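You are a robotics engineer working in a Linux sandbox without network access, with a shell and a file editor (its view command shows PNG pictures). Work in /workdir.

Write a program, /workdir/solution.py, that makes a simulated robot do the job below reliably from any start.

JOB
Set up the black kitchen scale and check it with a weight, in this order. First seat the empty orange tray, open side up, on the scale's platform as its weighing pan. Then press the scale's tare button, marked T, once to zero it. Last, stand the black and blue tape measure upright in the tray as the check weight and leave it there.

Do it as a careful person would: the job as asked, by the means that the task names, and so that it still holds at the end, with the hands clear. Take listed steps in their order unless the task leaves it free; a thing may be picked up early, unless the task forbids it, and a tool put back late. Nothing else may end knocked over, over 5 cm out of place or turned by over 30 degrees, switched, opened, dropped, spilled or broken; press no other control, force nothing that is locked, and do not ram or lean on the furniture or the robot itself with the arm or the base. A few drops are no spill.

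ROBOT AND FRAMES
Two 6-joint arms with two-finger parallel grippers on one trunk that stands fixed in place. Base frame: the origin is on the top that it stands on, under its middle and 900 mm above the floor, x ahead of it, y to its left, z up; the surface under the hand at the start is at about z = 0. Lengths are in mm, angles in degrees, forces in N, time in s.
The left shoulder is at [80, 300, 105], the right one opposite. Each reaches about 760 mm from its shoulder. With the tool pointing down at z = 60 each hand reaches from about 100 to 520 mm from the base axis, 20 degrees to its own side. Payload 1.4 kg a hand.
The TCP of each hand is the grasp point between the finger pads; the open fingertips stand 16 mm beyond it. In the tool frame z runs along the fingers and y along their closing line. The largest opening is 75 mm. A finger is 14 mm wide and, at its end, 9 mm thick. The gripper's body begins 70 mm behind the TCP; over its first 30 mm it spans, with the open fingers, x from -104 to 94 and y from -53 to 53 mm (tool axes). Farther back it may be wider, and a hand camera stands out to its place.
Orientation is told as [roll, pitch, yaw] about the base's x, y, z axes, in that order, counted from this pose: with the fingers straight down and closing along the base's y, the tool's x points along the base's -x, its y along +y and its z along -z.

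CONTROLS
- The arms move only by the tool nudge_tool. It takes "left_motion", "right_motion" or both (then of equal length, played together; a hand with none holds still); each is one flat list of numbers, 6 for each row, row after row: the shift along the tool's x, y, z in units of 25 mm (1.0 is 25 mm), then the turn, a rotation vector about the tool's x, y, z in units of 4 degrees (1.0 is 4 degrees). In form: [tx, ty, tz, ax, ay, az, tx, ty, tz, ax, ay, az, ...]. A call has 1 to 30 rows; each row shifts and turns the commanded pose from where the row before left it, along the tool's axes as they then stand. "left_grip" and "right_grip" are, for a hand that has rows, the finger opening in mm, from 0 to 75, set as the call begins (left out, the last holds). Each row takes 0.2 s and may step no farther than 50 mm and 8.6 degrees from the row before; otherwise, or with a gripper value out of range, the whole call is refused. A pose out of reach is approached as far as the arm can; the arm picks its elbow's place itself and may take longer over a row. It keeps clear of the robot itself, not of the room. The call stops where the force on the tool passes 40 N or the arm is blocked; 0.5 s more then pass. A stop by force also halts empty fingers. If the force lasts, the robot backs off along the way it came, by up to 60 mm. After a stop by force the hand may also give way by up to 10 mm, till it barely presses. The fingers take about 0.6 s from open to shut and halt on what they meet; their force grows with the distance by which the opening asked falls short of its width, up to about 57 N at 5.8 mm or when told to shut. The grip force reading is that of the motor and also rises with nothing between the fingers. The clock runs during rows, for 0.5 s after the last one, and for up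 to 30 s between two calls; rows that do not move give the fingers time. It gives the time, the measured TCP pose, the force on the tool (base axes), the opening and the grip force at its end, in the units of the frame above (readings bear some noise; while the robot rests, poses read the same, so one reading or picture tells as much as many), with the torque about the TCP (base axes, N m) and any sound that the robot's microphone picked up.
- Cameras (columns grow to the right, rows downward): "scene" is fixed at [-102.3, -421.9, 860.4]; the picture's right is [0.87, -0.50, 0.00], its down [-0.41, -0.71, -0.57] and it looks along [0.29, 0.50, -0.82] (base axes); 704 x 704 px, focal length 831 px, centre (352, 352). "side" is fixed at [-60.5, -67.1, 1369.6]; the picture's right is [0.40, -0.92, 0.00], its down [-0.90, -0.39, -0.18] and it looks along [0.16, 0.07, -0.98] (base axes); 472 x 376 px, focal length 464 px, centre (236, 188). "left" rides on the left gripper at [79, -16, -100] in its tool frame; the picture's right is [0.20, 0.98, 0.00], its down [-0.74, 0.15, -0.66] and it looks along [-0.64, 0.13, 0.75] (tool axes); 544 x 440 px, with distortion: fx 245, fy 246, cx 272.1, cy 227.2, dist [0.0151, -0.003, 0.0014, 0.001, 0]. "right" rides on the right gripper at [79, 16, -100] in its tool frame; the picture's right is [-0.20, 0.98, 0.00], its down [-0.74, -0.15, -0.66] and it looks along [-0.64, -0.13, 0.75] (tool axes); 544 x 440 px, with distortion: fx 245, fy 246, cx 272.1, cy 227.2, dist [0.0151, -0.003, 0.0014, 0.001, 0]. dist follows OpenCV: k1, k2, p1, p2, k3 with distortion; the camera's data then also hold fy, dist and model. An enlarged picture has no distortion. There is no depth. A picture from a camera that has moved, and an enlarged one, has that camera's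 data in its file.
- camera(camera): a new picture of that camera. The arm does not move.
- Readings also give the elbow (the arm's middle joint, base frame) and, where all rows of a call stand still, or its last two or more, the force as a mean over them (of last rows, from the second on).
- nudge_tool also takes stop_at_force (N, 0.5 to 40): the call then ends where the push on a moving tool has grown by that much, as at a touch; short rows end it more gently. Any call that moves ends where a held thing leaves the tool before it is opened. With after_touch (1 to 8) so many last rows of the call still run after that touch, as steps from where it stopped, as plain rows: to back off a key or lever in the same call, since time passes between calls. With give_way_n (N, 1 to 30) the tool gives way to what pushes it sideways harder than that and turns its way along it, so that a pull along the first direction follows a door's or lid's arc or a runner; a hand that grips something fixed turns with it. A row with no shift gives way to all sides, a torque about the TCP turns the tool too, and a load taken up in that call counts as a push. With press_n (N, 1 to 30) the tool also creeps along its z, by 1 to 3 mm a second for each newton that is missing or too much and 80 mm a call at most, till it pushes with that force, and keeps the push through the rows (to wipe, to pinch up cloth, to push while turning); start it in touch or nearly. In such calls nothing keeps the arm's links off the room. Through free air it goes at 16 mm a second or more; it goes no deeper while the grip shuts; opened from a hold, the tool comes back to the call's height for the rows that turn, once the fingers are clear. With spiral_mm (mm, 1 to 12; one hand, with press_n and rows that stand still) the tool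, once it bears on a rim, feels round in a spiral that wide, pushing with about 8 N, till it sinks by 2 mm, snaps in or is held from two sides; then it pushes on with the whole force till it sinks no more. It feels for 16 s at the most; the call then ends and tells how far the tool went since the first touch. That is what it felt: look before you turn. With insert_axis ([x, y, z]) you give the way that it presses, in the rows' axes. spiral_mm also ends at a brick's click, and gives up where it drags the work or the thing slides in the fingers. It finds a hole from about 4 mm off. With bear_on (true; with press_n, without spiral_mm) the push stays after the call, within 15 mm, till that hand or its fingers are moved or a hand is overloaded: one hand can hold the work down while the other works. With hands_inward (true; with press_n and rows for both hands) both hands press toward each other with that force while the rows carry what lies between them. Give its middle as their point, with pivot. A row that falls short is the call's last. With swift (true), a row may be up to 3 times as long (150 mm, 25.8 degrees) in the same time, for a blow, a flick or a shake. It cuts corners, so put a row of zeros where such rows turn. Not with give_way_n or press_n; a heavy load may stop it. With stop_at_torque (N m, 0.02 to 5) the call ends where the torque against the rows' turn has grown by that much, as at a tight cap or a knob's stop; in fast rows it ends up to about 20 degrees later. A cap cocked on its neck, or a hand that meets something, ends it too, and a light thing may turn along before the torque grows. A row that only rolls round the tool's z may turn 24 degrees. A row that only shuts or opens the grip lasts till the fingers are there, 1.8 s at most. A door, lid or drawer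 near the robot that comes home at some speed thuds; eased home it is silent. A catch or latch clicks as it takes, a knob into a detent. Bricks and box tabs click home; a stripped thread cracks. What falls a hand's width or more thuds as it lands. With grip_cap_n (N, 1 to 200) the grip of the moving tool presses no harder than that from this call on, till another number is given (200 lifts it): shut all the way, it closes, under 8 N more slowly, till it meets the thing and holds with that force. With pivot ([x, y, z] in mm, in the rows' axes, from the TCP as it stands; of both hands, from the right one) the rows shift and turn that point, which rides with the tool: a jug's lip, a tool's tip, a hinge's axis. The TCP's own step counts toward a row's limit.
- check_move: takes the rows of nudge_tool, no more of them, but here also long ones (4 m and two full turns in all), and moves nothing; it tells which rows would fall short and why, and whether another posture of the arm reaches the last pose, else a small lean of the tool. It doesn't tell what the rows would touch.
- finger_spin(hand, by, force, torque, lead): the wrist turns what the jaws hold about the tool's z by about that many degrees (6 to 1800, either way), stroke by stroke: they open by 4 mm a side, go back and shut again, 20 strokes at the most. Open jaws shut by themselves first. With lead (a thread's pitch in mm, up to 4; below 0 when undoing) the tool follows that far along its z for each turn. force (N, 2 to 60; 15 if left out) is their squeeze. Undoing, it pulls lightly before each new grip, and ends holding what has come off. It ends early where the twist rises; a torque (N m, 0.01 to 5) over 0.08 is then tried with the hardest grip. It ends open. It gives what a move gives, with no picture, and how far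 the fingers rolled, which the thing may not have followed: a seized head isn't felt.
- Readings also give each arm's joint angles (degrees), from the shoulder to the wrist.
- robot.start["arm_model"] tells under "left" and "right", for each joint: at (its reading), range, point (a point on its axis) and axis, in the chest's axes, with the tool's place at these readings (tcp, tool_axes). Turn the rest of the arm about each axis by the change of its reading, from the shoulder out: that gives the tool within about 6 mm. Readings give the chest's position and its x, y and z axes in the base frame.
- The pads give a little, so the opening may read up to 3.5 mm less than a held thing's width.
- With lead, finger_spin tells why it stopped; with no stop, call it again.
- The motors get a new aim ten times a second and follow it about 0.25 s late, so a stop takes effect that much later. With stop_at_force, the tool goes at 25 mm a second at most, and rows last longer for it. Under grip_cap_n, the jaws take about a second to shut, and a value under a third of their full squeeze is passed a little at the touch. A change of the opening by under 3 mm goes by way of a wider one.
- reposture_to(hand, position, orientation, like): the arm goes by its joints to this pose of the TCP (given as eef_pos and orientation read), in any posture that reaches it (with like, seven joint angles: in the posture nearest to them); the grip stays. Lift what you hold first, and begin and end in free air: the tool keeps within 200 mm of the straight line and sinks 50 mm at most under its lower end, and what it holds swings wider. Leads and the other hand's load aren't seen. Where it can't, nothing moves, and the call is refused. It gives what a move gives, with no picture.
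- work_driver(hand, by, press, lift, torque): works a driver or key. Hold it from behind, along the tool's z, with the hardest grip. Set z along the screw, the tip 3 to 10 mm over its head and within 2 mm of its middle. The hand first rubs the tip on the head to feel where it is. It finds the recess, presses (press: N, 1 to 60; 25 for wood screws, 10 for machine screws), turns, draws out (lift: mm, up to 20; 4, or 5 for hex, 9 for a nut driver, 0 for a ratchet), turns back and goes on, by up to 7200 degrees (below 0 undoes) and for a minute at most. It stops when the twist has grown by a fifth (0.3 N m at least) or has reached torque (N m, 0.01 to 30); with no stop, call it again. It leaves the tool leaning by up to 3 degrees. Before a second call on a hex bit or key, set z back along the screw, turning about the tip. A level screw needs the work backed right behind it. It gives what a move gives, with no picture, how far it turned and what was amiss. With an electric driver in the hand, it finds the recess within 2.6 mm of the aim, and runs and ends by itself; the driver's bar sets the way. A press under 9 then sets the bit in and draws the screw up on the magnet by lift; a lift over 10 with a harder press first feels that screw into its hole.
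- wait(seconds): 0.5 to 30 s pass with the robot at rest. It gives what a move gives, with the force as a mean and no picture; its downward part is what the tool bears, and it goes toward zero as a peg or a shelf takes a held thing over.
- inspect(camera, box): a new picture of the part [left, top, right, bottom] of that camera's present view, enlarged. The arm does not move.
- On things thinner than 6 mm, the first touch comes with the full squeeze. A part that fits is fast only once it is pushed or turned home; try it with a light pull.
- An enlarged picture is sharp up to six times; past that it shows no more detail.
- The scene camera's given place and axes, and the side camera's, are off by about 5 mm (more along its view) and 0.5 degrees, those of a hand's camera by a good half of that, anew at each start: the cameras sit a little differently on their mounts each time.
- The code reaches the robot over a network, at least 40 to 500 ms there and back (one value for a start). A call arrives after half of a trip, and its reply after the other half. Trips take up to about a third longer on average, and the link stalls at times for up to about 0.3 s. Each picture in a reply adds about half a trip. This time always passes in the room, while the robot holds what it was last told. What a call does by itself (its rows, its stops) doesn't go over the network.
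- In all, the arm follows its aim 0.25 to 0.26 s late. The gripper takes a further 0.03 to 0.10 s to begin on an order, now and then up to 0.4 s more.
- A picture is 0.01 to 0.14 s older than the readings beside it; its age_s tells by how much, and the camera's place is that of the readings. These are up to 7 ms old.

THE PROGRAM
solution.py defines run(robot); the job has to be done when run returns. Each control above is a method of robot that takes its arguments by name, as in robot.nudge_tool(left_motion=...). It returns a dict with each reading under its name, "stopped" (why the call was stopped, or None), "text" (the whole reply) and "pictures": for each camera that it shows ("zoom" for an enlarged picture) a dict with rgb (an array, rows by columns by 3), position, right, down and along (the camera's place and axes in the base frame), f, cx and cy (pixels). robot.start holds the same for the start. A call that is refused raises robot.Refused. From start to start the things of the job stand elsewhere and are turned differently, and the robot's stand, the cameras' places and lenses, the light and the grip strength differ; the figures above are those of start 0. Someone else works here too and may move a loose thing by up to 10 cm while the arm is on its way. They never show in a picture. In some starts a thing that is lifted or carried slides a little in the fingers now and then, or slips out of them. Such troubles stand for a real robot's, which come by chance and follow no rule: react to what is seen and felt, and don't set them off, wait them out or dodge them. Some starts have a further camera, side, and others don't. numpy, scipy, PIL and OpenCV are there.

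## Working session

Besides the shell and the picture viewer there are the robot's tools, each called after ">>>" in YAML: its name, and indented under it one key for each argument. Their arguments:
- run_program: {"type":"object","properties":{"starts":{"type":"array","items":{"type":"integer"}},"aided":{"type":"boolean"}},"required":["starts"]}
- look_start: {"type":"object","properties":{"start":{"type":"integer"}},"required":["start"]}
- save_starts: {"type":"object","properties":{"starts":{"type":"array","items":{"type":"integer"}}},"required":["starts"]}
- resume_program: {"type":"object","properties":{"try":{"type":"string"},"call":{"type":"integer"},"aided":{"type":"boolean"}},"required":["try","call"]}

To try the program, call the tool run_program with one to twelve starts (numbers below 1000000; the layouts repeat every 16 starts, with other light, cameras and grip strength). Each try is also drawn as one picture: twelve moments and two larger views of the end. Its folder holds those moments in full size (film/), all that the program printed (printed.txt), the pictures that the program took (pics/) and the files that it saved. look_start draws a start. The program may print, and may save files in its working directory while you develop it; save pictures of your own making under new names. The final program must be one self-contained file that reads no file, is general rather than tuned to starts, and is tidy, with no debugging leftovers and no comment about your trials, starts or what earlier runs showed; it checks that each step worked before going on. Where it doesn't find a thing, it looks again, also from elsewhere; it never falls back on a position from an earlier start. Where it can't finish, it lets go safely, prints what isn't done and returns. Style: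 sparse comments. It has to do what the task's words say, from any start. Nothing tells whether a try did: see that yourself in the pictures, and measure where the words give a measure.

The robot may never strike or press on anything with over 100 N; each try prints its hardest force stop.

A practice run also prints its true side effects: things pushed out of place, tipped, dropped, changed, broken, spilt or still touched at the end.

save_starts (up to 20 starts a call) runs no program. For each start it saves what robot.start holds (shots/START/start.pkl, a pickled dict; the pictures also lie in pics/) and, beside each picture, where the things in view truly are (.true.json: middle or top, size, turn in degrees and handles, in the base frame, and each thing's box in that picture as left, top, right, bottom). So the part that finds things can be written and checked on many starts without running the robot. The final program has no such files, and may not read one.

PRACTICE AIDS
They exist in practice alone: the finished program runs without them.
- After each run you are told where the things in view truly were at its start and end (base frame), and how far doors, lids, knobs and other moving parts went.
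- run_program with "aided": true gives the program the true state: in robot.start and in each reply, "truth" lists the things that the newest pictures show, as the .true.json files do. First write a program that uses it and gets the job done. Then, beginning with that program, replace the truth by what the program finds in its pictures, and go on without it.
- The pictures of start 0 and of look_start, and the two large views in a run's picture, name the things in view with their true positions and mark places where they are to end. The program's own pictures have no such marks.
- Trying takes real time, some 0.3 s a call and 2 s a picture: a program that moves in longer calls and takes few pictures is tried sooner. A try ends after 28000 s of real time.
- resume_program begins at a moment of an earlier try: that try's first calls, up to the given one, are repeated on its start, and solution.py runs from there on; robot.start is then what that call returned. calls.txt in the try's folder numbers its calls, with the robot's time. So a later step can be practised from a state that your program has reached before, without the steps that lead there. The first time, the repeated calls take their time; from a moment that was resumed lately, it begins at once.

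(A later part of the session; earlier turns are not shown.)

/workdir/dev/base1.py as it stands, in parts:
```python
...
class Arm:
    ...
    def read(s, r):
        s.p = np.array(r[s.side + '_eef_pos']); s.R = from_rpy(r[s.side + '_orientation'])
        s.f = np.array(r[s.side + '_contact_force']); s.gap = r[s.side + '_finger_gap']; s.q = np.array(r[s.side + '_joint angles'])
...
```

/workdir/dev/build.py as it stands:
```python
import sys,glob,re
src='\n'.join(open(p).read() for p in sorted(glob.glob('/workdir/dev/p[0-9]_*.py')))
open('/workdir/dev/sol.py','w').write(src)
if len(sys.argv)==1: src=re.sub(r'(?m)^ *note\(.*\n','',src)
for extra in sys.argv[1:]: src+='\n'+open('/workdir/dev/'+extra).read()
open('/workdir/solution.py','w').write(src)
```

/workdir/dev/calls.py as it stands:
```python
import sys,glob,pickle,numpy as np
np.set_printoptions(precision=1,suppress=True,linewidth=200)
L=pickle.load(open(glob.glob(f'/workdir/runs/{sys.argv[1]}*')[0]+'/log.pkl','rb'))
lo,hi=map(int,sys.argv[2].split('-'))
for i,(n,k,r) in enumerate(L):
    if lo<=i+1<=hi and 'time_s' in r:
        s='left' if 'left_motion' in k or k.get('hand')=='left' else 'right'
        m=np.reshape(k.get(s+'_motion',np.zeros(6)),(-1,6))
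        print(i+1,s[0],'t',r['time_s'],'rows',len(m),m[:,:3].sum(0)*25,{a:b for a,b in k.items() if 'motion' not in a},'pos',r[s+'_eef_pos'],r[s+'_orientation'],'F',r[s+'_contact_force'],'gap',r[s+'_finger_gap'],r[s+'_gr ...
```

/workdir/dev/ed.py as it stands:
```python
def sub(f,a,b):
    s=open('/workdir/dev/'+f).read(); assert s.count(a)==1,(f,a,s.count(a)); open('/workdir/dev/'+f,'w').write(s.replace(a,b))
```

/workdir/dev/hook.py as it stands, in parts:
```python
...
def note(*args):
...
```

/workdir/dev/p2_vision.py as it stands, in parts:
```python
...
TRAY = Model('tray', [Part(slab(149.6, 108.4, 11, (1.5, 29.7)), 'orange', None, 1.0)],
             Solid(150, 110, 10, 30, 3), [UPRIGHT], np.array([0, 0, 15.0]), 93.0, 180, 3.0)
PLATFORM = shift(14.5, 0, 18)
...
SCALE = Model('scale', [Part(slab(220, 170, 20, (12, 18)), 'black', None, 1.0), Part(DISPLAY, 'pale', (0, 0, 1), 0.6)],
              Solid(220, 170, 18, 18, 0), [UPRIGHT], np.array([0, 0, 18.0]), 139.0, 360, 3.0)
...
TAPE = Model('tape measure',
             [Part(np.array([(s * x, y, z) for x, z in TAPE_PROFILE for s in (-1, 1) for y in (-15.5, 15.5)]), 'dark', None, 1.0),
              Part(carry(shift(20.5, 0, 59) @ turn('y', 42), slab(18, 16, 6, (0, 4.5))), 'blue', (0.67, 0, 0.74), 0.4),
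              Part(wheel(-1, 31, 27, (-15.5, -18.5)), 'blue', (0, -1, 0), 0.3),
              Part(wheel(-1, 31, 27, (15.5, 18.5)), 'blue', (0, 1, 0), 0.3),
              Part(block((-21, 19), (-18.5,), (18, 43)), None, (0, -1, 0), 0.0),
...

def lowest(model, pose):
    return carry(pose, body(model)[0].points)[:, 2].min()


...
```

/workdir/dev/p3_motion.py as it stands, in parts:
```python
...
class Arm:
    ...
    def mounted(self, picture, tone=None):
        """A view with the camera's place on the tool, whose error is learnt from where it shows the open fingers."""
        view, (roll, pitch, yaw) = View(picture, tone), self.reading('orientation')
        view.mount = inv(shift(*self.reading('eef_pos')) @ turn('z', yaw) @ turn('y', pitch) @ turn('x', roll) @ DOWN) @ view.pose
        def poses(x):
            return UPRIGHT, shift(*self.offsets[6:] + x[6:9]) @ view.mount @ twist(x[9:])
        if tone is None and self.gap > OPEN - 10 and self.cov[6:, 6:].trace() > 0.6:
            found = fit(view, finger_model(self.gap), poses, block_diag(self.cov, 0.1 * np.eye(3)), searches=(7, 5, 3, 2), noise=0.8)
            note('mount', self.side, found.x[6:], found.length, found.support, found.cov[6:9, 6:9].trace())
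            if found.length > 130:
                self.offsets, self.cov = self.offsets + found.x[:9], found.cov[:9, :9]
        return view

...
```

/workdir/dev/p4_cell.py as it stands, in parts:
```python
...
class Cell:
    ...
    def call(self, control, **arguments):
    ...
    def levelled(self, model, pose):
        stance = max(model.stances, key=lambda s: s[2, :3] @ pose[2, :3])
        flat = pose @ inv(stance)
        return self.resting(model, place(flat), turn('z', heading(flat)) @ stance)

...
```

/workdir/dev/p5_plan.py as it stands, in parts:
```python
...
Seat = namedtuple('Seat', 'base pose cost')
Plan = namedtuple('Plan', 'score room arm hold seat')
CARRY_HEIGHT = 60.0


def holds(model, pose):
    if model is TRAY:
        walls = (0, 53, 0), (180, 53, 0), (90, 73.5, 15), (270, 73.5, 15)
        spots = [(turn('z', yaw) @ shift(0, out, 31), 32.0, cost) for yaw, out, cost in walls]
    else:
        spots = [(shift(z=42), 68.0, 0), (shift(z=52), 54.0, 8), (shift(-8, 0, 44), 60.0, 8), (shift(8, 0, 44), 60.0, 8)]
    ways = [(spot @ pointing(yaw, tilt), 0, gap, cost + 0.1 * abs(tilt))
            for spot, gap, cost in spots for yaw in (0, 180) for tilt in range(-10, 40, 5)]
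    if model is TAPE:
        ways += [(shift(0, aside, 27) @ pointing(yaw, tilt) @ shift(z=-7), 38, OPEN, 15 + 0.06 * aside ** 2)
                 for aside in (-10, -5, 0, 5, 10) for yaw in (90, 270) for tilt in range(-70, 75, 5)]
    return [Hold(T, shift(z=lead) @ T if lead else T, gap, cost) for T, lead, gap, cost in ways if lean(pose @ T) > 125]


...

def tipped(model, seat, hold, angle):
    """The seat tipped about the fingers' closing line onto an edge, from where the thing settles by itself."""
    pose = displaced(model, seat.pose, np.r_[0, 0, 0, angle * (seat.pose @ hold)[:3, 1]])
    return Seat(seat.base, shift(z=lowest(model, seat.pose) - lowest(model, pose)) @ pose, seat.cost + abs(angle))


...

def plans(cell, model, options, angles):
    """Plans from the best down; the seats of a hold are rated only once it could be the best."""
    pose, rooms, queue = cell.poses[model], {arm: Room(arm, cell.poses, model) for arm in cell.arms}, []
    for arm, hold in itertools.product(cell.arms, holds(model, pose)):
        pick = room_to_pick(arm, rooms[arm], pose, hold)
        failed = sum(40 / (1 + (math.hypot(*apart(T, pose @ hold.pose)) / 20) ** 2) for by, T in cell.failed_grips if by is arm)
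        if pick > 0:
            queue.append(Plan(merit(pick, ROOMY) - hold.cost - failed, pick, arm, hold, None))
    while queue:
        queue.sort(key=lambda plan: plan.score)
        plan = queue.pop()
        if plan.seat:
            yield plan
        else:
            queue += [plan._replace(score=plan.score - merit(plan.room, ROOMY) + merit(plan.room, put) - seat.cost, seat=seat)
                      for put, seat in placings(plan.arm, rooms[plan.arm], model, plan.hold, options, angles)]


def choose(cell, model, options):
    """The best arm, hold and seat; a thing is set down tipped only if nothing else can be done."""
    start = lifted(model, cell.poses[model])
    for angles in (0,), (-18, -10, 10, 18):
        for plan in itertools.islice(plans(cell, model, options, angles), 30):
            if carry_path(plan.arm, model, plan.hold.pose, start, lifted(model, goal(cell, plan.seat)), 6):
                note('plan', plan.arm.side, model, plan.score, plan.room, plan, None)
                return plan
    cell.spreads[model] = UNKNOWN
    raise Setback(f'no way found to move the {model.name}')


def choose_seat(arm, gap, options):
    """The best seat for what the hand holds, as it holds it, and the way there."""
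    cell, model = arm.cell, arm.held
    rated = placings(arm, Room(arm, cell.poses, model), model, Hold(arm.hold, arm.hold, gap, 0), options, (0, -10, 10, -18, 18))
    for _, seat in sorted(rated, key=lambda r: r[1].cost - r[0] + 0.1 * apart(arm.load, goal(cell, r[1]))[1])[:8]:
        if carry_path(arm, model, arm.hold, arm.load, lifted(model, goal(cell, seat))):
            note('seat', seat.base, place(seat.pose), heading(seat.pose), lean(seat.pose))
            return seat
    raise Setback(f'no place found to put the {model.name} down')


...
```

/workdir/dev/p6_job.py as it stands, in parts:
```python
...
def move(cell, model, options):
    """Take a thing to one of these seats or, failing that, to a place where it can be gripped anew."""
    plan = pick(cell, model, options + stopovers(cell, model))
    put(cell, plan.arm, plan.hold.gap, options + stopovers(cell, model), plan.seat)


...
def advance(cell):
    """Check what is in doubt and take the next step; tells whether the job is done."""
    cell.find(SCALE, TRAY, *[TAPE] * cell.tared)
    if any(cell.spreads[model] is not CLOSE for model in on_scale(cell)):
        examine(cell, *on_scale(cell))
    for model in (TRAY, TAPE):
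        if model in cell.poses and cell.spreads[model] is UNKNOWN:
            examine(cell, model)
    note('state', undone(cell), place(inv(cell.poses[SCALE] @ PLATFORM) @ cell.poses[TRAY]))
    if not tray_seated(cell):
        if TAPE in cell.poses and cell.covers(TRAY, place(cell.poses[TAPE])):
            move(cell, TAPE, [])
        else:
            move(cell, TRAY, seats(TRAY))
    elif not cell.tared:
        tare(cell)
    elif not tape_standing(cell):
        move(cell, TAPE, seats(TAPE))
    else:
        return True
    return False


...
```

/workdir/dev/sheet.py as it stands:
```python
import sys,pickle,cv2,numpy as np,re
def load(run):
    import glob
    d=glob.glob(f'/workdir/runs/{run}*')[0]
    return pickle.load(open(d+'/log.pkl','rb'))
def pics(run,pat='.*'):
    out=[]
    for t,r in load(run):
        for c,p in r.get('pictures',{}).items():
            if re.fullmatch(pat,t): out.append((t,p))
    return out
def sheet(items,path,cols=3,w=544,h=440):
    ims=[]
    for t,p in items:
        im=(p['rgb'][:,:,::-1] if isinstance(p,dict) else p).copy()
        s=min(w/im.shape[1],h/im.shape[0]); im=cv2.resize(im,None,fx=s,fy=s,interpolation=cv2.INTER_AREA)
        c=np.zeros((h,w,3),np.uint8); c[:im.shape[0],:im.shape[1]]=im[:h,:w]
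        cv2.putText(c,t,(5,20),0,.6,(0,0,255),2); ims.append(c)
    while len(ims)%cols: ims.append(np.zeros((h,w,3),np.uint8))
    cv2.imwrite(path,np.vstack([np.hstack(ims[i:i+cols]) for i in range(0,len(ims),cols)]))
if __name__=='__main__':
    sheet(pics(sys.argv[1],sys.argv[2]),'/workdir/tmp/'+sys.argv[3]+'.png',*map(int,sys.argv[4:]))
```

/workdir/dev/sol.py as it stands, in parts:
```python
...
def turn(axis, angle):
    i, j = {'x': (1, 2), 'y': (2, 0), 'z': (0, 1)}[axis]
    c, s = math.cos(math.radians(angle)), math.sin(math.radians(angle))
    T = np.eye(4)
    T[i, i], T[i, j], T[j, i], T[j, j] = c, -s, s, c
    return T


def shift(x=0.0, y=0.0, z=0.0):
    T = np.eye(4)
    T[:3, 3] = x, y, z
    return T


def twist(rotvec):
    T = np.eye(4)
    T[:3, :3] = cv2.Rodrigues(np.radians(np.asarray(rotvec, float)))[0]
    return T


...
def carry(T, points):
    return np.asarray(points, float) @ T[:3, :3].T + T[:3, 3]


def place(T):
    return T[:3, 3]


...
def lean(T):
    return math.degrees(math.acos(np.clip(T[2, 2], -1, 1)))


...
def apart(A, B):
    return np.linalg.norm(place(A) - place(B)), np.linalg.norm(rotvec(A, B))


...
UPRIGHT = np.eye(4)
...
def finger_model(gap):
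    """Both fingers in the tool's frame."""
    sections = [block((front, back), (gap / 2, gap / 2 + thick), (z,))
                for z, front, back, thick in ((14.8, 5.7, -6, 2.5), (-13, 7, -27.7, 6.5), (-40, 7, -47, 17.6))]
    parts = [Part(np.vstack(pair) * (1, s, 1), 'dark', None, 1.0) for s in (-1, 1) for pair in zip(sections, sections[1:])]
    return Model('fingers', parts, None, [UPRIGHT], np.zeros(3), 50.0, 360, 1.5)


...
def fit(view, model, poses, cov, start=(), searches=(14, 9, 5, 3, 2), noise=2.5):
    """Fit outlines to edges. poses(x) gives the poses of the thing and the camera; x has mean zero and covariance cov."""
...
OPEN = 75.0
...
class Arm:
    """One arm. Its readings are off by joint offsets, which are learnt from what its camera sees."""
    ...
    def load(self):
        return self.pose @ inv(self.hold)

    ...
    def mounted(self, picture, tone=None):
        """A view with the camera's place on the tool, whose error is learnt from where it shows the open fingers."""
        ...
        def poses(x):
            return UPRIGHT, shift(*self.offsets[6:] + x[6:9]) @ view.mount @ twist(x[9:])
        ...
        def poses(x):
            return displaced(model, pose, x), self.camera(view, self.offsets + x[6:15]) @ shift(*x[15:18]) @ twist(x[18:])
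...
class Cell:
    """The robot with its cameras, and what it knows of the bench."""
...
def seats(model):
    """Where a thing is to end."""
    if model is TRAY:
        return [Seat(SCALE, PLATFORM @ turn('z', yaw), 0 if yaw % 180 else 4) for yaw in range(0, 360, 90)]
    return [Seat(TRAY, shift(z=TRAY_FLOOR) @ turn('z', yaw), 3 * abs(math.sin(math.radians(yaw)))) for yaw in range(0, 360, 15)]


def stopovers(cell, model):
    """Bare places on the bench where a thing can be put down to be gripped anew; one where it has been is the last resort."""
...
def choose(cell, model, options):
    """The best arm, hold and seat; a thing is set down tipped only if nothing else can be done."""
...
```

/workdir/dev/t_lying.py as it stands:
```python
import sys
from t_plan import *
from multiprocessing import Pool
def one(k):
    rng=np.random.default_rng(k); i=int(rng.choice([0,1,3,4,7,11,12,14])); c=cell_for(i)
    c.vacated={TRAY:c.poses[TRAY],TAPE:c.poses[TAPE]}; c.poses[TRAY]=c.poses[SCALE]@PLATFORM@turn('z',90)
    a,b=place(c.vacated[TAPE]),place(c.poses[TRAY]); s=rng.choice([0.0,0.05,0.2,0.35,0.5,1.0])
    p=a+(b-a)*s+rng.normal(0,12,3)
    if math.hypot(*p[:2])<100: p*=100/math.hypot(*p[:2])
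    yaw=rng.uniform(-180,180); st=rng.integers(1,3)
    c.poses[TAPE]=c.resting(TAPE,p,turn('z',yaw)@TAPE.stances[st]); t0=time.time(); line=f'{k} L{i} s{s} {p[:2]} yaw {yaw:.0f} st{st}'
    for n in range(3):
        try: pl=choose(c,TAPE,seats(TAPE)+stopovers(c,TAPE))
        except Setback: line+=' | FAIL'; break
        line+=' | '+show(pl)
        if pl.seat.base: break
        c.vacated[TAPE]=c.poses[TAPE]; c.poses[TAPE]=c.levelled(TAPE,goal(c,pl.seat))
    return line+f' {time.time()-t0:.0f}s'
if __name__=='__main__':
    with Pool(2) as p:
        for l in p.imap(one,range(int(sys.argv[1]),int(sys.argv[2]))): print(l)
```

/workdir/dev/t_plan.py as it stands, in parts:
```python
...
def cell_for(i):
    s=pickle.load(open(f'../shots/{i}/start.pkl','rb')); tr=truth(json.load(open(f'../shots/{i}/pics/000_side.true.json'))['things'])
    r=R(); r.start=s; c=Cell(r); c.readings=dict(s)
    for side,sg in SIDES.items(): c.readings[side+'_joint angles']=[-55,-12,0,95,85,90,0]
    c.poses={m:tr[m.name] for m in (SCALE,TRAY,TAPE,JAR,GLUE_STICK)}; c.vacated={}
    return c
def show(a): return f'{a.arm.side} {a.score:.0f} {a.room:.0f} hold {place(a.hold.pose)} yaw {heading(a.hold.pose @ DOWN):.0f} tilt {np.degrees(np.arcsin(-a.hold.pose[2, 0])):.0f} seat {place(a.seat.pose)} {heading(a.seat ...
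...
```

```bash
cd /workdir/dev; cat > t_f4.py <<'E'
import sol,os
from vis import *
sol.note=lambda *a:None
rows={}
for run in sorted(glob.glob('/workdir/runs/017*'))[:8]:
    L=pickle.load(open(run+'/log.pkl','rb')); line=os.path.basename(run)[9:]; ref=None
    class R: start=L[0][2]
    c=Cell(R()); arm=c.arms['103' in run]; est=[]
    for n,k,r in L:
        if 'time_s' in r and 'left_joint angles' in r: c.readings=r
        if (n=='camera' and k['camera']==arm.side or n=='start') and arm.gap>25:
            v=arm.mounted(r['pictures'][arm.side]); v.pose=v.mount
            f=fit(v,finger_model(arm.gap),lambda x:(UPRIGHT,shift(*x[:3])@v.mount@twist(x[3:])),np.diag([2.5]*3+[.3]*3)**2,searches=(7,5,3,2),noise=.8)
            est.append((arm.gap,f.length,f.support,f.x[:3]))
    ref=np.median([e[3] for e in est if e[0]>60 and e[1]>190],0)
    print(line,ref,' '.join(f'| {g:.0f} {l:.0f} {s:.2f} {x-ref}' for g,l,s,x in est[:5]))
E
python3 t_f4.py
```

```text
100 [ 1.8 -1.5 -1.9] | 75 225 0.87 [ 1.  -0.6 -0.7] | 75 215 0.85 [-0.2  0.5  0. ] | 32 157 0.71 [-2.5  0.7  3.5] | 32 175 0.81 [-1.6  1.   3.5] | 75 251 0.98 [-0.2  0.   1. ]
101 [-1.1  0.4  2.1] | 75 193 0.75 [ 0.6  0.3 -0.4] | 75 207 0.82 [ 0.2 -0.  -0.1] | 32 168 0.68 [-2.4  0.9  3. ] | 32 189 0.77 [-1.   0.4  2.6] | 75 252 0.97 [-0.1 -0.  -0.2]
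102 [ 0.9  0.1 -4.7] | 75 186 0.76 [ 0.8 -0.3 -1.2] | 75 214 0.87 [-0.1  0.7  0. ] | 32 157 0.65 [-1.5  0.6  2.6] | 32 176 0.72 [-1.1  0.3  3.2] | 75 237 0.95 [ 0.1 -0.1  0.2]
103 [0.1 0.3 1.4] | 75 173 0.68 [0.5 0.3 0.4] | 75 191 0.75 [ 0.2  0.1 -0.3] | 32 177 0.80 [-2.  -1.   2.3] | 32 182 0.84 [-1.4 -0.9  2.4] | 74 216 0.85 [ 0.  -0.1  0.2]
104 [-0.8  2.3 -2.1] | 75 173 0.69 [ 1.5  0.1 -1.6] | 75 202 0.81 [ 0.1  0.6 -0. ] | 32 156 0.65 [-1.7  0.3  2.3] | 32 183 0.75 [-0.7  0.5  2.4] | 74 242 0.96 [-0.5 -0.3  0.4]
105 [-6.2 -1.6  3.1] | 75 156 0.62 [ 1.7 -0.4 -1.4] | 75 224 0.88 [ 0.  -0.  -0.2] | 32 169 0.72 [-1.8  1.5  3.9] | 32 191 0.83 [-1.5  1.5  4. ] | 75 249 0.98 [0.  0.5 0. ]
106 [-4.   2.2  0.2] | 75 188 0.74 [ 0.9 -0.1 -1.2] | 75 214 0.84 [-0.1  0.6  0.1] | 32 159 0.66 [-1.9  0.5  3.3] | 32 182 0.75 [-1.1  0.5  3.2] | 75 246 0.97 [ 0.1 -0.1 -0.2]
108 [-2.7 -1.5  2.4] | 75 178 0.69 [ 0.8 -0.1 -0.7] | 75 205 0.80 [-0.9  0.5  0.1] | 32 161 0.72 [-1.5  0.7  2.5] | 32 182 0.82 [-0.9  0.8  1.8] | 75 249 0.97 [-0.   0.2  0.2]
```

```bash
cd /workdir/dev; python3 - <<'E'
from ed import sub
sub('p3_motion.py','found.length > 130','found.length > 170')
E
python3 build.py hook.py; for r in 009_start9 014_start41; do grep -n -B1 -A4 'gripped 3' ../runs/$r/notes.txt | grep -v jar | cut -c1-210 | head -14; done; n=$(grep -m1 'gripped 3' ../runs/014_start41/notes.txt | sed 's/\[\([0-9]*\)\].*/\1/'); python3 calls.py 014_start41 $n-$((n+3))
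```

```text
58-[50] hand right glue stick 9.45 sup 0.71 len 80/0 at [232.  182.9  -0.1] yaw -3.8 lean 0.0
59:[53] gripped 31.90 [ 1.8  0.9 42. ]
60-[55]    true ed tray [503, 20, 33] -90 0 ale pan [498, 20, 18] -90  measure [114, 41, 89] 2 1
61-[55] held right tape measure [-3.9  2.4 -4.5 -0.1  4.2  0.4] gap 31.9 sup 0.95 len 98/0 at [110.7  37.3  60.9] yaw 2.2 lean 3.9
62-[57]    true ed tray [503, 20, 33] -90 0 ale pan [498, 20, 18] -90  measure [247, 61, 97] -1 1
63-[57] held right tape measure [-3.6  3.  -6.9  0.1  4.3  0.4] gap 31.9 sup 0.98 len 99/0 at [241.9  62.5  69. ] yaw -1.0 lean 4.1
--
75-[70] hand left glue stick 1.45 sup 0.74 len 162/0 at [234.6 187.   -0.1] yaw -4.0 lean 0.0
76:[72] gripped 31.70 [-0.  -0.2 40.7]
77-[73] SETBACK the tape measure slipped out of the fingers
78-[77]    true ed tray [503, 20, 33] -90 0 ale pan [498, 20, 18] -90  measure [229, 60, 33] 5 1
79-[77] hand left tape measure 0.97 sup 1.00 len 158/49 at [228.  65.  -0.] yaw 4.6 lean 0.1
80-[77] hand left glue stick 1.66 sup 0.86 len 138/0 at [232.3 187.1  -0.1] yaw -4.0 lean 0.2
--
87-[71] hand left glue stick 0.00 sup 0.00 len 0/0 at [236.1 184.6   0. ] yaw -0.1 lean 0.0
88:[74] gripped 31.70 [-1.  -0.  43.2]
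89-[81]    true ed tray [501, 22, 33] -90 0 ale pan [498, 20, 18] -90  measure [496, 20, 88] 163 2
90-[81] hand left tray 1.33 sup 0.98 len 453/0 at [506.6  21.8  18. ] yaw -90.2 lean 0.1
91-[86] set down [ 3.8 -1.9  3.8] [0.5, -0.9, 5.0]
92-[90]    true ed tray [506, 19, 33] -90 0 ale pan [498, 20, 18] -90  measure [504, 22, 55] 164 1
74 l t 152.6 rows 4 [0. 0. 0.] {'left_grip': 0.0} pos [118.2, 48.3, 43.1] [-1.9, -33.0, -170.1] F [-1.2, 2.5, 0.0] gap 31.7 52.7 
75 l t 154.3 rows 5 [-32.6  -1.1 -50.4] {} pos [118.5, 46.5, 101.1] [-2.1, -33.0, -170.2] F [0.7, 0.5, -4.0] gap 31.6 52.8 
76 l t 158.8 rows 6 [ 31.2  30.1 -71. ] {} pos [192.1, 45.7, 144.1] [-3.0, -31.6, -137.6] F [-2.9, 2.1, -5.0] gap 31.6 53.1 
77 l t 160.7 rows 6 [ 26.   70.1 -31.6] {} pos [268.6, 35.6, 151.7] [-4.6, -31.1, -105.2] F [-4.5, 3.1, -5.5] gap 31.6 52.7 
```

```bash
cd /workdir/dev; grep -n 'SETB\|plan\|gripped\|set down' ../runs/014_start41/notes.txt | cut -c1-170; awk -F'[][]' '$2>=56 && $2<=68' ../runs/014_start41/notes.txt | grep -v 'jar\|glue' | cut -c1-170; python3 calls.py 014_start41 60-67; python3 calls.py 009_start9 71-75; python3 - <<'E'
import pickle
L=pickle.load(open('/workdir/runs/009_start9/log.pkl','rb')); print(L[72][2]['text'][:700])
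E
```

```text
29:[18] plan left tray 21.84 hold [ -0. -53.  30.] yaw -0 tilt 20 gap 32.0 seat [16.  0. 18.] -90 0
36:[25] gripped 2.10 [  1.1 -51.9  29.9]
42:[36] set down [3.3 2.3 2. ] [2.5, -1.8, 7.5]
64:[51] plan left tape measure 2.63 hold [ 0.   3.  30.3] yaw -90 tilt 25 gap 75.0 seat [0. 0. 3.] 165 0
74:[61] gripped 71.50 [ 1.2  4.6 31.1]
76:[62] SETBACK the tape measure slipped out of the fingers
81:[66] plan left tape measure 28.90 hold [ 0.  0. 42.] yaw 180 tilt 30 gap 68.0 seat [0. 0. 3.] -105 0
88:[74] gripped 31.70 [-1.  -0.  43.2]
91:[86] set down [ 3.8 -1.9  3.8] [0.5, -0.9, 5.0]
[57]    true ed tray [501, 22, 33] -90 0 ale pan [498, 20, 18] -90  measure [113, 44, 33] 2 1
[57] hand left tape measure 1.30 sup 0.97 len 251/124 at [113.9  41.8   0.1] yaw 3.6 lean 0.2
[61] gripped 71.50 [ 1.2  4.6 31.1]
[62] ! stopped in row 5 (left hand): the held thing left the tool; the commanded pose is now the measured one []
[62] SETBACK the tape measure slipped out of the fingers
[66]    true ed tray [501, 22, 33] -90 0 ale pan [498, 20, 18] -90  measure [123, 42, 33] 8 1
[66] hand left tape measure 1.56 sup 0.92 len 182/132 at [126.9  39.5  -0.1] yaw 8.7 lean 0.1
[66] state ['the tape measure does not stand in the tray'] [4.1 1.9 0.1]
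[66] plan left tape measure 28.90 hold [ 0.  0. 42.] yaw 180 tilt 30 gap 68.0 seat [0. 0. 3.] -105 0
60 l t 122.3 rows 7 [16.8  1.  36.7] {'stop_at_force': 16} pos [111.0, 48.7, 28.3] [-2.5, -22.9, -84.5] F [-0.9, 0.0, 2.4] gap 74.8 0.1 
61 l t 123.9 rows 4 [0. 0. 0.] {'left_grip': 0.0} pos [111.0, 48.6, 28.0] [-2.5, -22.8, -84.7] F [0.3, 1.7, 4.1] gap 71.5 52.7 
62 l t 126.6 rows 5 [-23.9  -2.3 -55.2] {} pos [109.9, 47.9, 86.9] [-2.6, -22.9, -84.9] F [0.6, -0.3, -0.4] gap 0.0 37.3 stopped in row 5 (left hand): the held thing left the tool; the commanded pose is now the measured one
63 l t 128.4 rows 4 [0. 0. 0.] {'left_grip': 75.0} pos [110.0, 47.9, 86.8] [-2.7, -22.9, -84.8] F [0.6, 1.0, 0.6] gap 75.1 0.0 
64 l t 130.1 rows 5 [  0.9  -1.9 -50.3] {} pos [109.5, 67.8, 131.6] [-2.5, -22.9, -84.7] F [-1.2, -0.1, -2.5] gap 75.1 0.0 
65 l t 132.6 rows 4 [ -8.3  -8.  -25.3] {'left_grip': 75.0} pos [101.7, 66.6, 159.2] [-2.1, -3.1, -74.1] F [-0.2, 3.0, -2.4] gap 75.1 0.1 
67 l t 142.2 rows 8 [10.  46.9 26.6] {'left_grip': 68.0} pos [144.8, 68.6, 127.4] [-13.6, -12.8, -126.1] F [-1.5, 1.0, -0.4] gap 68.1 0.1 
71 l t 137.5 rows 9 [-3.2 -1.  49.6] {'stop_at_force': 16} pos [244.2, 66.1, 40.6] [-1.4, -28.1, 1.5] F [0.2, -1.6, 1.9] gap 68.6 0.1 
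72 l t 139.3 rows 4 [0. 0. 0.] {'left_grip': 0.0} pos [243.8, 65.8, 39.9] [-1.4, -27.9, 1.1] F [-2.0, 2.0, -0.2] gap 31.7 53.3 
73 l t 141.3 rows 6 [-28.   -1.1 -53.3] {} pos [243.3, 65.7, 97.6] [-1.3, -27.8, 0.9] F [0.4, 0.5, -2.1] gap 0.0 38.1 
74 l t 143.3 rows 4 [0. 0. 0.] {'left_grip': 75.0} pos [243.2, 65.3, 98.5] [-1.4, -27.9, 1.0] F [1.4, -1.2, 0.8] gap 75.1 0.0 
75 l t 145.1 rows 5 [  2.   -0.  -50.2] {} pos [219.2, 66.3, 142.1] [-1.4, -27.5, 0.6] F [-0.7, 2.1, -2.4] gap 75.1 0.1 
time_s: 141.3
left_eef_pos: [243.3, 65.7, 97.6]
left_orientation: [-1.3, -27.8, 0.9]
left_contact_force: [0.4, 0.5, -2.1]
left_ft_torque: [0.0, -0.02, 0.0]
left_finger_gap: 0.0
left_gripper_force: 38.1
left_joint angles: [58.0, -4.0, 0.0, 115.1, 52.5, 112.8, 55.2]
left_elbow: [60.1, 298.5, 368.3]
right_eef_pos: [169.1, -472.8, 208.2]
right_orientation: [-1.6, -10.8, -54.2]
right_contact_force: [0.2, -0.7, 0.3]
right_ft_torque: [-0.01, 0.0, -0.04]
right_finger_gap: 74.8
right_gripper_force: 0.1
right_joint angles: [-56.3, -11.8, 0.0, 94.9, 86.0, 91.2, -2.0]
right_elbow: [41.9, -274.7, 363.0]
left joints allow a turn about the tool's z of: [190.0, -60.0]
chest position: [0.0, 0.0, 105.0]
chest
```

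```bash
cd /workdir/dev; cat > t_ly2.py <<'E'
from t_plan import *
from multiprocessing import Pool
def one(a):
    i,top=a; c=cell_for(i)
    c.vacated={TRAY:c.poses[TRAY],TAPE:c.poses[TAPE]}; c.poses[TRAY]=c.poses[SCALE]@PLATFORM@turn('z',90)
    c.poses[TAPE]=shift(*place(c.vacated[TRAY]))@turn('z',top+90)@TAPE.stances[1]
    assert abs((np.degrees(np.arctan2(*c.poses[TAPE][1::-1,2]))-top+180)%360-180)<1
    try: pl=choose(c,TAPE,seats(TAPE)+stopovers(c,TAPE))
    except Setback: return f'L{i} top {top} FAIL'
    return f'L{i} top {top} '+show(pl)
if __name__=='__main__':
    with Pool(2) as p:
        for l in p.imap(one,[(i,t) for i in (3,7,14) for t in range(-180,180,30)]): print(l)
E
OMP_NUM_THREADS=1 python3 t_ly2.py
```

```text
L3 top -180 FAIL
L3 top -150 FAIL
L3 top -120 left -30 15 hold [ 0.  16.6 29.4] yaw -90 tilt 70 seat [0.  9.9 7.8] -0 18
L3 top -90 left -41 3 hold [ 0.   6.6 29.4] yaw -90 tilt 70 seat [0.  9.9 7.8] -0 18
L3 top -60 FAIL
L3 top -30 right -31 13 hold [ 0.  16.6 29.4] yaw -90 tilt 70 seat [0.  9.9 7.8] -0 18
L3 top 0 left -32 8 hold [ 0.  11.6 29.4] yaw -90 tilt 70 seat [0.  9.9 7.8] -0 18
L3 top 30 left -30 15 hold [ 0.  16.6 29.4] yaw -90 tilt 70 seat [0.  9.9 7.8] -0 18
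L3 top 60 FAIL
L3 top 90 FAIL
L3 top 120 FAIL
L3 top 150 FAIL
L7 top -180 FAIL
L7 top -150 right -29 17 hold [ 0.  16.6 29.4] yaw -90 tilt 70 seat [0.  9.9 7.8] -0 18
L7 top -120 right -29 17 hold [ 0.  16.6 29.4] yaw -90 tilt 70 seat [0.  9.9 7.8] -0 18
L7 top -90 right -30 15 hold [ 0.  16.6 29.4] yaw -90 tilt 70 seat [0.  9.9 7.8] -0 18
L7 top -60 right -30 15 hold [ 0.  16.6 29.4] yaw -90 tilt 70 seat [0.  9.9 7.8] -0 18
L7 top -30 right -31 13 hold [ 0.  16.6 29.4] yaw -90 tilt 70 seat [0.  9.9 7.8] -0 18
L7 top 0 right -31 13 hold [ 0.  16.6 29.4] yaw -90 tilt 70 seat [0.  9.9 7.8] -0 18
L7 top 30 FAIL
L7 top 60 FAIL
L7 top 90 FAIL
L7 top 120 FAIL
L7 top 150 FAIL
L14 top -180 FAIL
L14 top -150 left -63 0 hold [ 0.  11.6 29.4] yaw -90 tilt 70 seat [0.  9.9 7.8] -0 18
L14 top -120 left -31 13 hold [ 0.  16.6 29.4] yaw -90 tilt 70 seat [0.  9.9 7.8] -0 18
L14 top -90 right -41 8 hold [ 0.  15.4 31.5] yaw 90 tilt -50 seat [4.9 8.6 7.8] -30 18
L14 top -60 right -41 8 hold [ 0.  15.4 31.5] yaw 90 tilt -50 seat [4.9 8.6 7.8] -30 18
L14 top -30 right -29 17 hold [ 0.  16.6 29.4] yaw -90 tilt 70 seat [0.  9.9 7.8] -0 18
L14 top 0 left -31 13 hold [ 0.  16.6 29.4] yaw -90 tilt 70 seat [0.  9.9 7.8] -0 18
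L14 top 30 left -29 17 hold [ 0.  16.6 29.4] yaw -90 tilt 70 seat [0.  9.9 7.8] -0 18
L14 top 60 FAIL
L14 top 90 FAIL
L14 top 120 FAIL
L14 top 150 FAIL
```

```bash
cd /workdir/dev; python3 - <<'E'
from ed import sub
sub('p5_plan.py','''(shift(8, 0, 44), 60.0, 8)]
''','''(shift(8, 0, 44), 60.0, 8)]
        spots += [(shift(z=32.5) @ turn('x', angle) @ shift(z=9), OPEN, 10) for angle in (-90, 90)]
''')
sub('p5_plan.py','''def tipped(''','''def laid_out(cell):
    """A tape measure that has fallen over is first laid where the tray was, its round end away from the robot."""
    pose = cell.poses[TAPE]
    if lean(pose) < 45 or TRAY not in cell.vacated:
        return []
    stance, yaw = (TAPE.stances[1], 90) if pose[2, 1] > 0 else (TAPE.stances[2], -90)
    seat = Seat(None, shift(*place(cell.vacated[TRAY])) @ turn('z', yaw) @ stance, 0)
    return [seat] if max(apart(pose, seat.pose)) > 25 else []


def tipped(''')
sub('p6_job.py','move(cell, TAPE, seats(TAPE))','move(cell, TAPE, seats(TAPE) + laid_out(cell))')
sub('p6_job.py','move(cell, TAPE, [])','move(cell, TAPE, laid_out(cell))')
sub('t_lying.py','seats(TAPE)+stopovers(c,TAPE)','seats(TAPE)+laid_out(c)+stopovers(c,TAPE)')
sub('t_lying.py',"        c.vacated[TAPE]=c.poses[TAPE]; c.poses","        if lean(c.poses[TAPE])<3: c.vacated[TAPE]=c.poses[TAPE]\n        c.poses")
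E
python3 build.py hook.py; OMP_NUM_THREADS=1 python3 t_lying.py 0 24 | sed 's/hold //g; s/  */ /g'
```

```text
0 L12 s0.35 [189. 130.3] yaw 113 st2 | left 2 12 [ -0. -11.6 29.4] yaw 90 tilt 70 seat [208. 159. 17.] -90 90 | left -31 13 [ -0. -16.6 29.4] yaw 90 tilt 70 seat [0. 9.9 7.8] 180 18 7s
1 L4 s0.35 [183.6 -61.9] yaw -68 st2 | right 28 25 [ 0. -9. 32.5] yaw -160 tilt 0 seat [158. 109. 17.] -90 90 | left -31 13 [ -0. -16.6 29.4] yaw 90 tilt 70 seat [0. 9.9 7.8] 180 18 7s
2 L12 s0.05 [ 42.4 118.8] yaw 36 st2 | left 24 21 [ 0. -9. 32.5] yaw 10 tilt -0 seat [208. 159. 17.] -90 90 | left -31 13 [ -0. -16.6 29.4] yaw 90 tilt 70 seat [0. 9.9 7.8] 180 18 6s
3 L12 s0.0 [ -5.7 129. ] yaw -146 st1 | right -32 2 [ 0. 9. 32.5] yaw 5 tilt 0 seat [208. 159. 24.7] 90 90 | left -31 13 [ 0. 16.6 29.4] yaw -90 tilt 70 seat [0. 9.9 7.8] -0 18 7s
4 L11 s1.0 [495.9 140. ] yaw 39 st1 | left -10 3 [ 0. 9. 32.5] yaw -170 tilt -0 seat [208. 159. 17.] 90 90 | left -31 13 [ 0. 16.6 29.4] yaw -90 tilt 70 seat [0. 9.9 7.8] -0 18 5s
5 L11 s0.5 [274.6 53.5] yaw -161 st1 | left 30 25 [ 0. 9. 32.5] yaw 180 tilt -0 seat [208. 159. 17.] 90 90 | left -31 13 [ 0. 16.6 29.4] yaw -90 tilt 70 seat [0. 9.9 7.8] -0 18 6s
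6 L4 s0.35 [195. -96.5] yaw 63 st2 | right -9 13 [-0. -6.6 29.4] yaw -90 tilt -70 seat [159.6 109. 13.9] -90 72 | left -31 13 [ -0. -16.6 29.4] yaw 90 tilt 70 seat [0. 9.9 7.8] 180 18 13s
7 L14 s0.35 [171.4 -69.7] yaw -72 st1 | right 15 25 [ 0. 6.6 29.4] yaw 90 tilt -70 seat [158.5 59. 16. ] 90 80 | left -31 13 [ 0. 16.6 29.4] yaw -90 tilt 70 seat [0. 9.9 7.8] -0 18 14s
8 L11 s0.05 [ 98.2 -19. ] yaw 133 st1 | left 5 8 [ 0. 9. 32.5] yaw -170 tilt -0 seat [208. 159. 17.] 90 90 | left -31 13 [ 0. 16.6 29.4] yaw -90 tilt 70 seat [0. 9.9 7.8] -0 18 6s
9 L4 s1.0 [450.9 50.1] yaw 78 st2 | left -41 5 [ -0. -14.5 32.4] yaw -90 tilt -40 seat [ 9.9 -0. 7.8] 90 18 11s
10 L12 s1.0 [489.3 110.6] yaw 5 st1 | FAIL 1s
11 L1 s0.0 [ 98.3 -67.3] yaw -127 st1 | FAIL 5s
12 L7 s0.05 [ 28. -535.1] yaw -54 st1 | right 21 25 [ 0. 9. 32.5] yaw 10 tilt 0 seat [ 180. -369. 17.] 90 90 | right -31 13 [ 0. 16.6 29.4] yaw -90 tilt 70 seat [0. 9.9 7.8] -0 18 6s
13 L14 s1.0 [411.1 31.5] yaw -152 st2 | left -44 0 [ 0. -9. 32.5] yaw 10 tilt -0 seat [158. 59. 17.] -90 90 | left -31 13 [ -0. -16.6 29.4] yaw 90 tilt 70 seat [0. 9.9 7.8] 180 18 6s
14 L1 s0.5 [278.2 -49.9] yaw 51 st1 | right 28 25 [ 0. 9. 32.5] yaw 20 tilt 0 seat [208. 59. 17.] 90 90 | FAIL 4s
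15 L14 s0.5 [241.9 -63.7] yaw 26 st2 | left 26 22 [ 0. -9. 32.5] yaw 0 tilt -0 seat [158. 59. 17.] -90 90 | left -31 13 [ -0. -16.6 29.4] yaw 90 tilt 70 seat [0. 9.9 7.8] 180 18 7s
16 L7 s0.35 [ 175.4 -495.5] yaw 44 st1 | right 30 25 [ 0. 9. 32.5] yaw -175 tilt -0 seat [ 180. -369. 17.] 90 90 | right -31 13 [ 0. 16.6 29.4] yaw -90 tilt 70 seat [0. 9.9 7.8] -0 18 6s
17 L11 s1.0 [502.1 113.5] yaw -103 st1 | left -63 6 [ 0. 14.9 31.9] yaw 90 tilt -45 seat [248.6 163.9 4.8] -60 18 | left 35 25 [ 0. 0. 42.] yaw 0 tilt 20 seat [0. 0. 3.] -75 0 13s
18 L14 s0.2 [ 89.6 -78.3] yaw 169 st2 | right -11 6 [ 0. -9. 32.5] yaw 180 tilt 0 seat [158. 59. 17.] -90 90 | left -31 13 [ -0. -16.6 29.4] yaw 90 tilt 70 seat [0. 9.9 7.8] 180 18 7s
19 L7 s0.2 [ 103.5 -521. ] yaw -68 st1 | right 21 25 [ 0. 9. 32.5] yaw 10 tilt 0 seat [ 180. -369. 17.] 90 90 | right -31 13 [ 0. 16.6 29.4] yaw -90 tilt 70 seat [0. 9.9 7.8] -0 18 7s
20 L14 s0.05 [ 53. -89.6] yaw -33 st1 | right -31 2 [ 0. 9. 32.5] yaw -10 tilt -0 seat [158. 59. 21.6] 90 90 | left -31 13 [ 0. 16.6 29.4] yaw -90 tilt 70 seat [0. 9.9 7.8] -0 18 9s
21 L3 s0.5 [327.6 -44.9] yaw 47 st2 | left 0 6 [ 0. -9. 32.5] yaw 10 tilt -0 seat [208. 109. 17.] -90 90 | left -32 8 [ -0. -11.6 29.4] yaw 90 tilt 70 seat [0. 9.9 7.8] 180 18 8s
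22 L12 s0.2 [105.2 107.6] yaw -15 st1 | left 30 25 [ 0. 9. 32.5] yaw 180 tilt -0 seat [208. 159. 17.] 90 90 | left -31 13 [ 0. 16.6 29.4] yaw -90 tilt 70 seat [0. 9.9 7.8] -0 18 8s
23 L0 s0.5 [281.6 -28.7] yaw 55 st2 | left 30 25 [ 0. -9. 32.5] yaw 5 tilt -0 seat [187. 134. 17.] -90 90 | left -31 13 [ -0. -16.6 29.4] yaw 90 tilt 70 seat [0. 9.9 7.8] 180 18 8s
```

```bash
cd /workdir/dev; python3 - <<'E'
from ed import sub
s=open('p5_plan.py').read()
a=s.index('def laid_out'); b=s.index('def tipped(')
open('p5_plan.py','w').write(s[:a]+s[b:])
sub('p5_plan.py','CARRY_HEIGHT = 60.0\n','CARRY_HEIGHT = 60.0\nTIPS = -10, 10, -18, 18\n')
sub('p5_plan.py','def plans(cell, model, options, angles):','def plans(cell, model, pose, options, angles):')
sub('p5_plan.py','pose, rooms, queue = cell.poses[model], {arm','rooms, queue = {arm')
sub('p5_plan.py','for angles in (0,), (-18, -10, 10, 18):','for angles in (0,), TIPS:')
sub('p5_plan.py','plans(cell, model, options, angles), 30)','plans(cell, model, cell.poses[model], options, angles), 30)')
sub('p5_plan.py','options, (0, -10, 10, -18, 18))','options, (0, *TIPS))')
sub('p5_plan.py','def choose(cell','''def laid_out(cell):
    """Ways to lay a tape measure that has fallen over on the tray's old place, such that it can be stood up from there."""
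    def prospect(pose):
        return next((plan.score for plan in plans(cell, TAPE, pose, seats(TAPE), TIPS)), -math.inf)
    pose = cell.poses[TAPE]
    if lean(pose) < 45 or TRAY not in cell.vacated:
        return []
    spot = shift(*place(cell.vacated[TRAY]))
    if math.dist(carry(pose, TAPE.middle), place(spot)) < 35 and prospect(pose) > -50:
        return []
    options = [spot @ turn('z', yaw) @ nearest_stance(TAPE, pose) for yaw in range(0, 360, 30)]
    return [Seat(None, pose, -30 - score) for pose, score in zip(options, map(prospect, options)) if score > -40]


def choose(cell''')
sub('p4_cell.py','''        stance = max(model.stances, key=lambda s: s[2, :3] @ pose[2, :3])
''','''        stance = nearest_stance(model, pose)
''')
sub('p2_vision.py','''def lowest(''','''def nearest_stance(model, pose):
    return max(model.stances, key=lambda stance: stance[2, :3] @ pose[2, :3])


def lowest(''')
E
cat > exp3.py <<'E'
_nudge = Arm.nudge
_EXP = {'n': 0}
def _dropper(self, rows, gap=None, **options):
    if self.held is TAPE and _EXP['n'] >= 0:
        _EXP['n'] += 1
        if _EXP['n'] == 2 + int(self.cell.robot.start['pictures']['scene']['rgb'].sum()) % 4:
            _EXP['n'] = -1
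            rows = np.array(rows)
            note('DROP', place(self.load))
            self.cell.call('nudge_tool', **{f'{self.side}_motion': [float(v) for v in np.ravel(rows[:4])], f'{self.side}_grip': 75.0 if self.gap > 60 else 45.0})
            return _nudge(self, np.zeros((3, 6)), 0)
    return _nudge(self, rows, gap, **options)
Arm.nudge = _dropper
E
python3 build.py hook.py exp3.py; OMP_NUM_THREADS=1 python3 t_lying.py 10 16 | sed 's/hold //g; s/  */ /g'
```

```text
10 L12 s1.0 [489.3 110.6] yaw 5 st1 | left 12 12 [ 0. 9. 32.5] yaw 15 tilt 0 seat [256. 186.7 17. ] -30 90 | left -29 17 [ 0. 16.6 29.4] yaw -90 tilt 70 seat [0. 9.9 7.8] -0 18 51s
11 L1 s0.0 [ 98.3 -67.3] yaw -127 st1 | left 13 12 [ 0. 9. 32.5] yaw 0 tilt -0 seat [224. 86.7 17. ] 30 90 | right -29 17 [ 0. 16.6 29.4] yaw -90 tilt 70 seat [0. 9.9 7.8] -0 18 67s
12 L7 s0.05 [ 28. -535.1] yaw -54 st1 | right 31 25 [ 0. 9. 32.5] yaw 0 tilt -0 seat [ 239.7 -353. 17. ] -60 90 | right -29 17 [ 0. 16.6 29.4] yaw -90 tilt 70 seat [0. 9.9 7.8] -0 18 38s
13 L14 s1.0 [411.1 31.5] yaw -152 st2 | left -43 0 [ 0. -9. 32.5] yaw 10 tilt -0 seat [162.3 43. 17. ] -60 90 | left -29 17 [ -0. -16.6 29.4] yaw 90 tilt 70 seat [0. 9.9 7.8] 180 18 55s
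14 L1 s0.5 [278.2 -49.9] yaw 51 st1 | right 31 25 [ 0. 9. 32.5] yaw 0 tilt -0 seat [224. 86.7 17. ] 30 90 | right -29 17 [ 0. 16.6 29.4] yaw -90 tilt 70 seat [0. 9.9 7.8] -0 18 61s
15 L14 s0.5 [241.9 -63.7] yaw 26 st2 | left 29 25 [ 0. -9. 32.5] yaw 180 tilt 0 seat [206. 86.7 17. ] 150 90 | left -31 13 [ -0. -16.6 29.4] yaw 90 tilt 70 seat [0. 9.9 7.8] 180 18 50s
```

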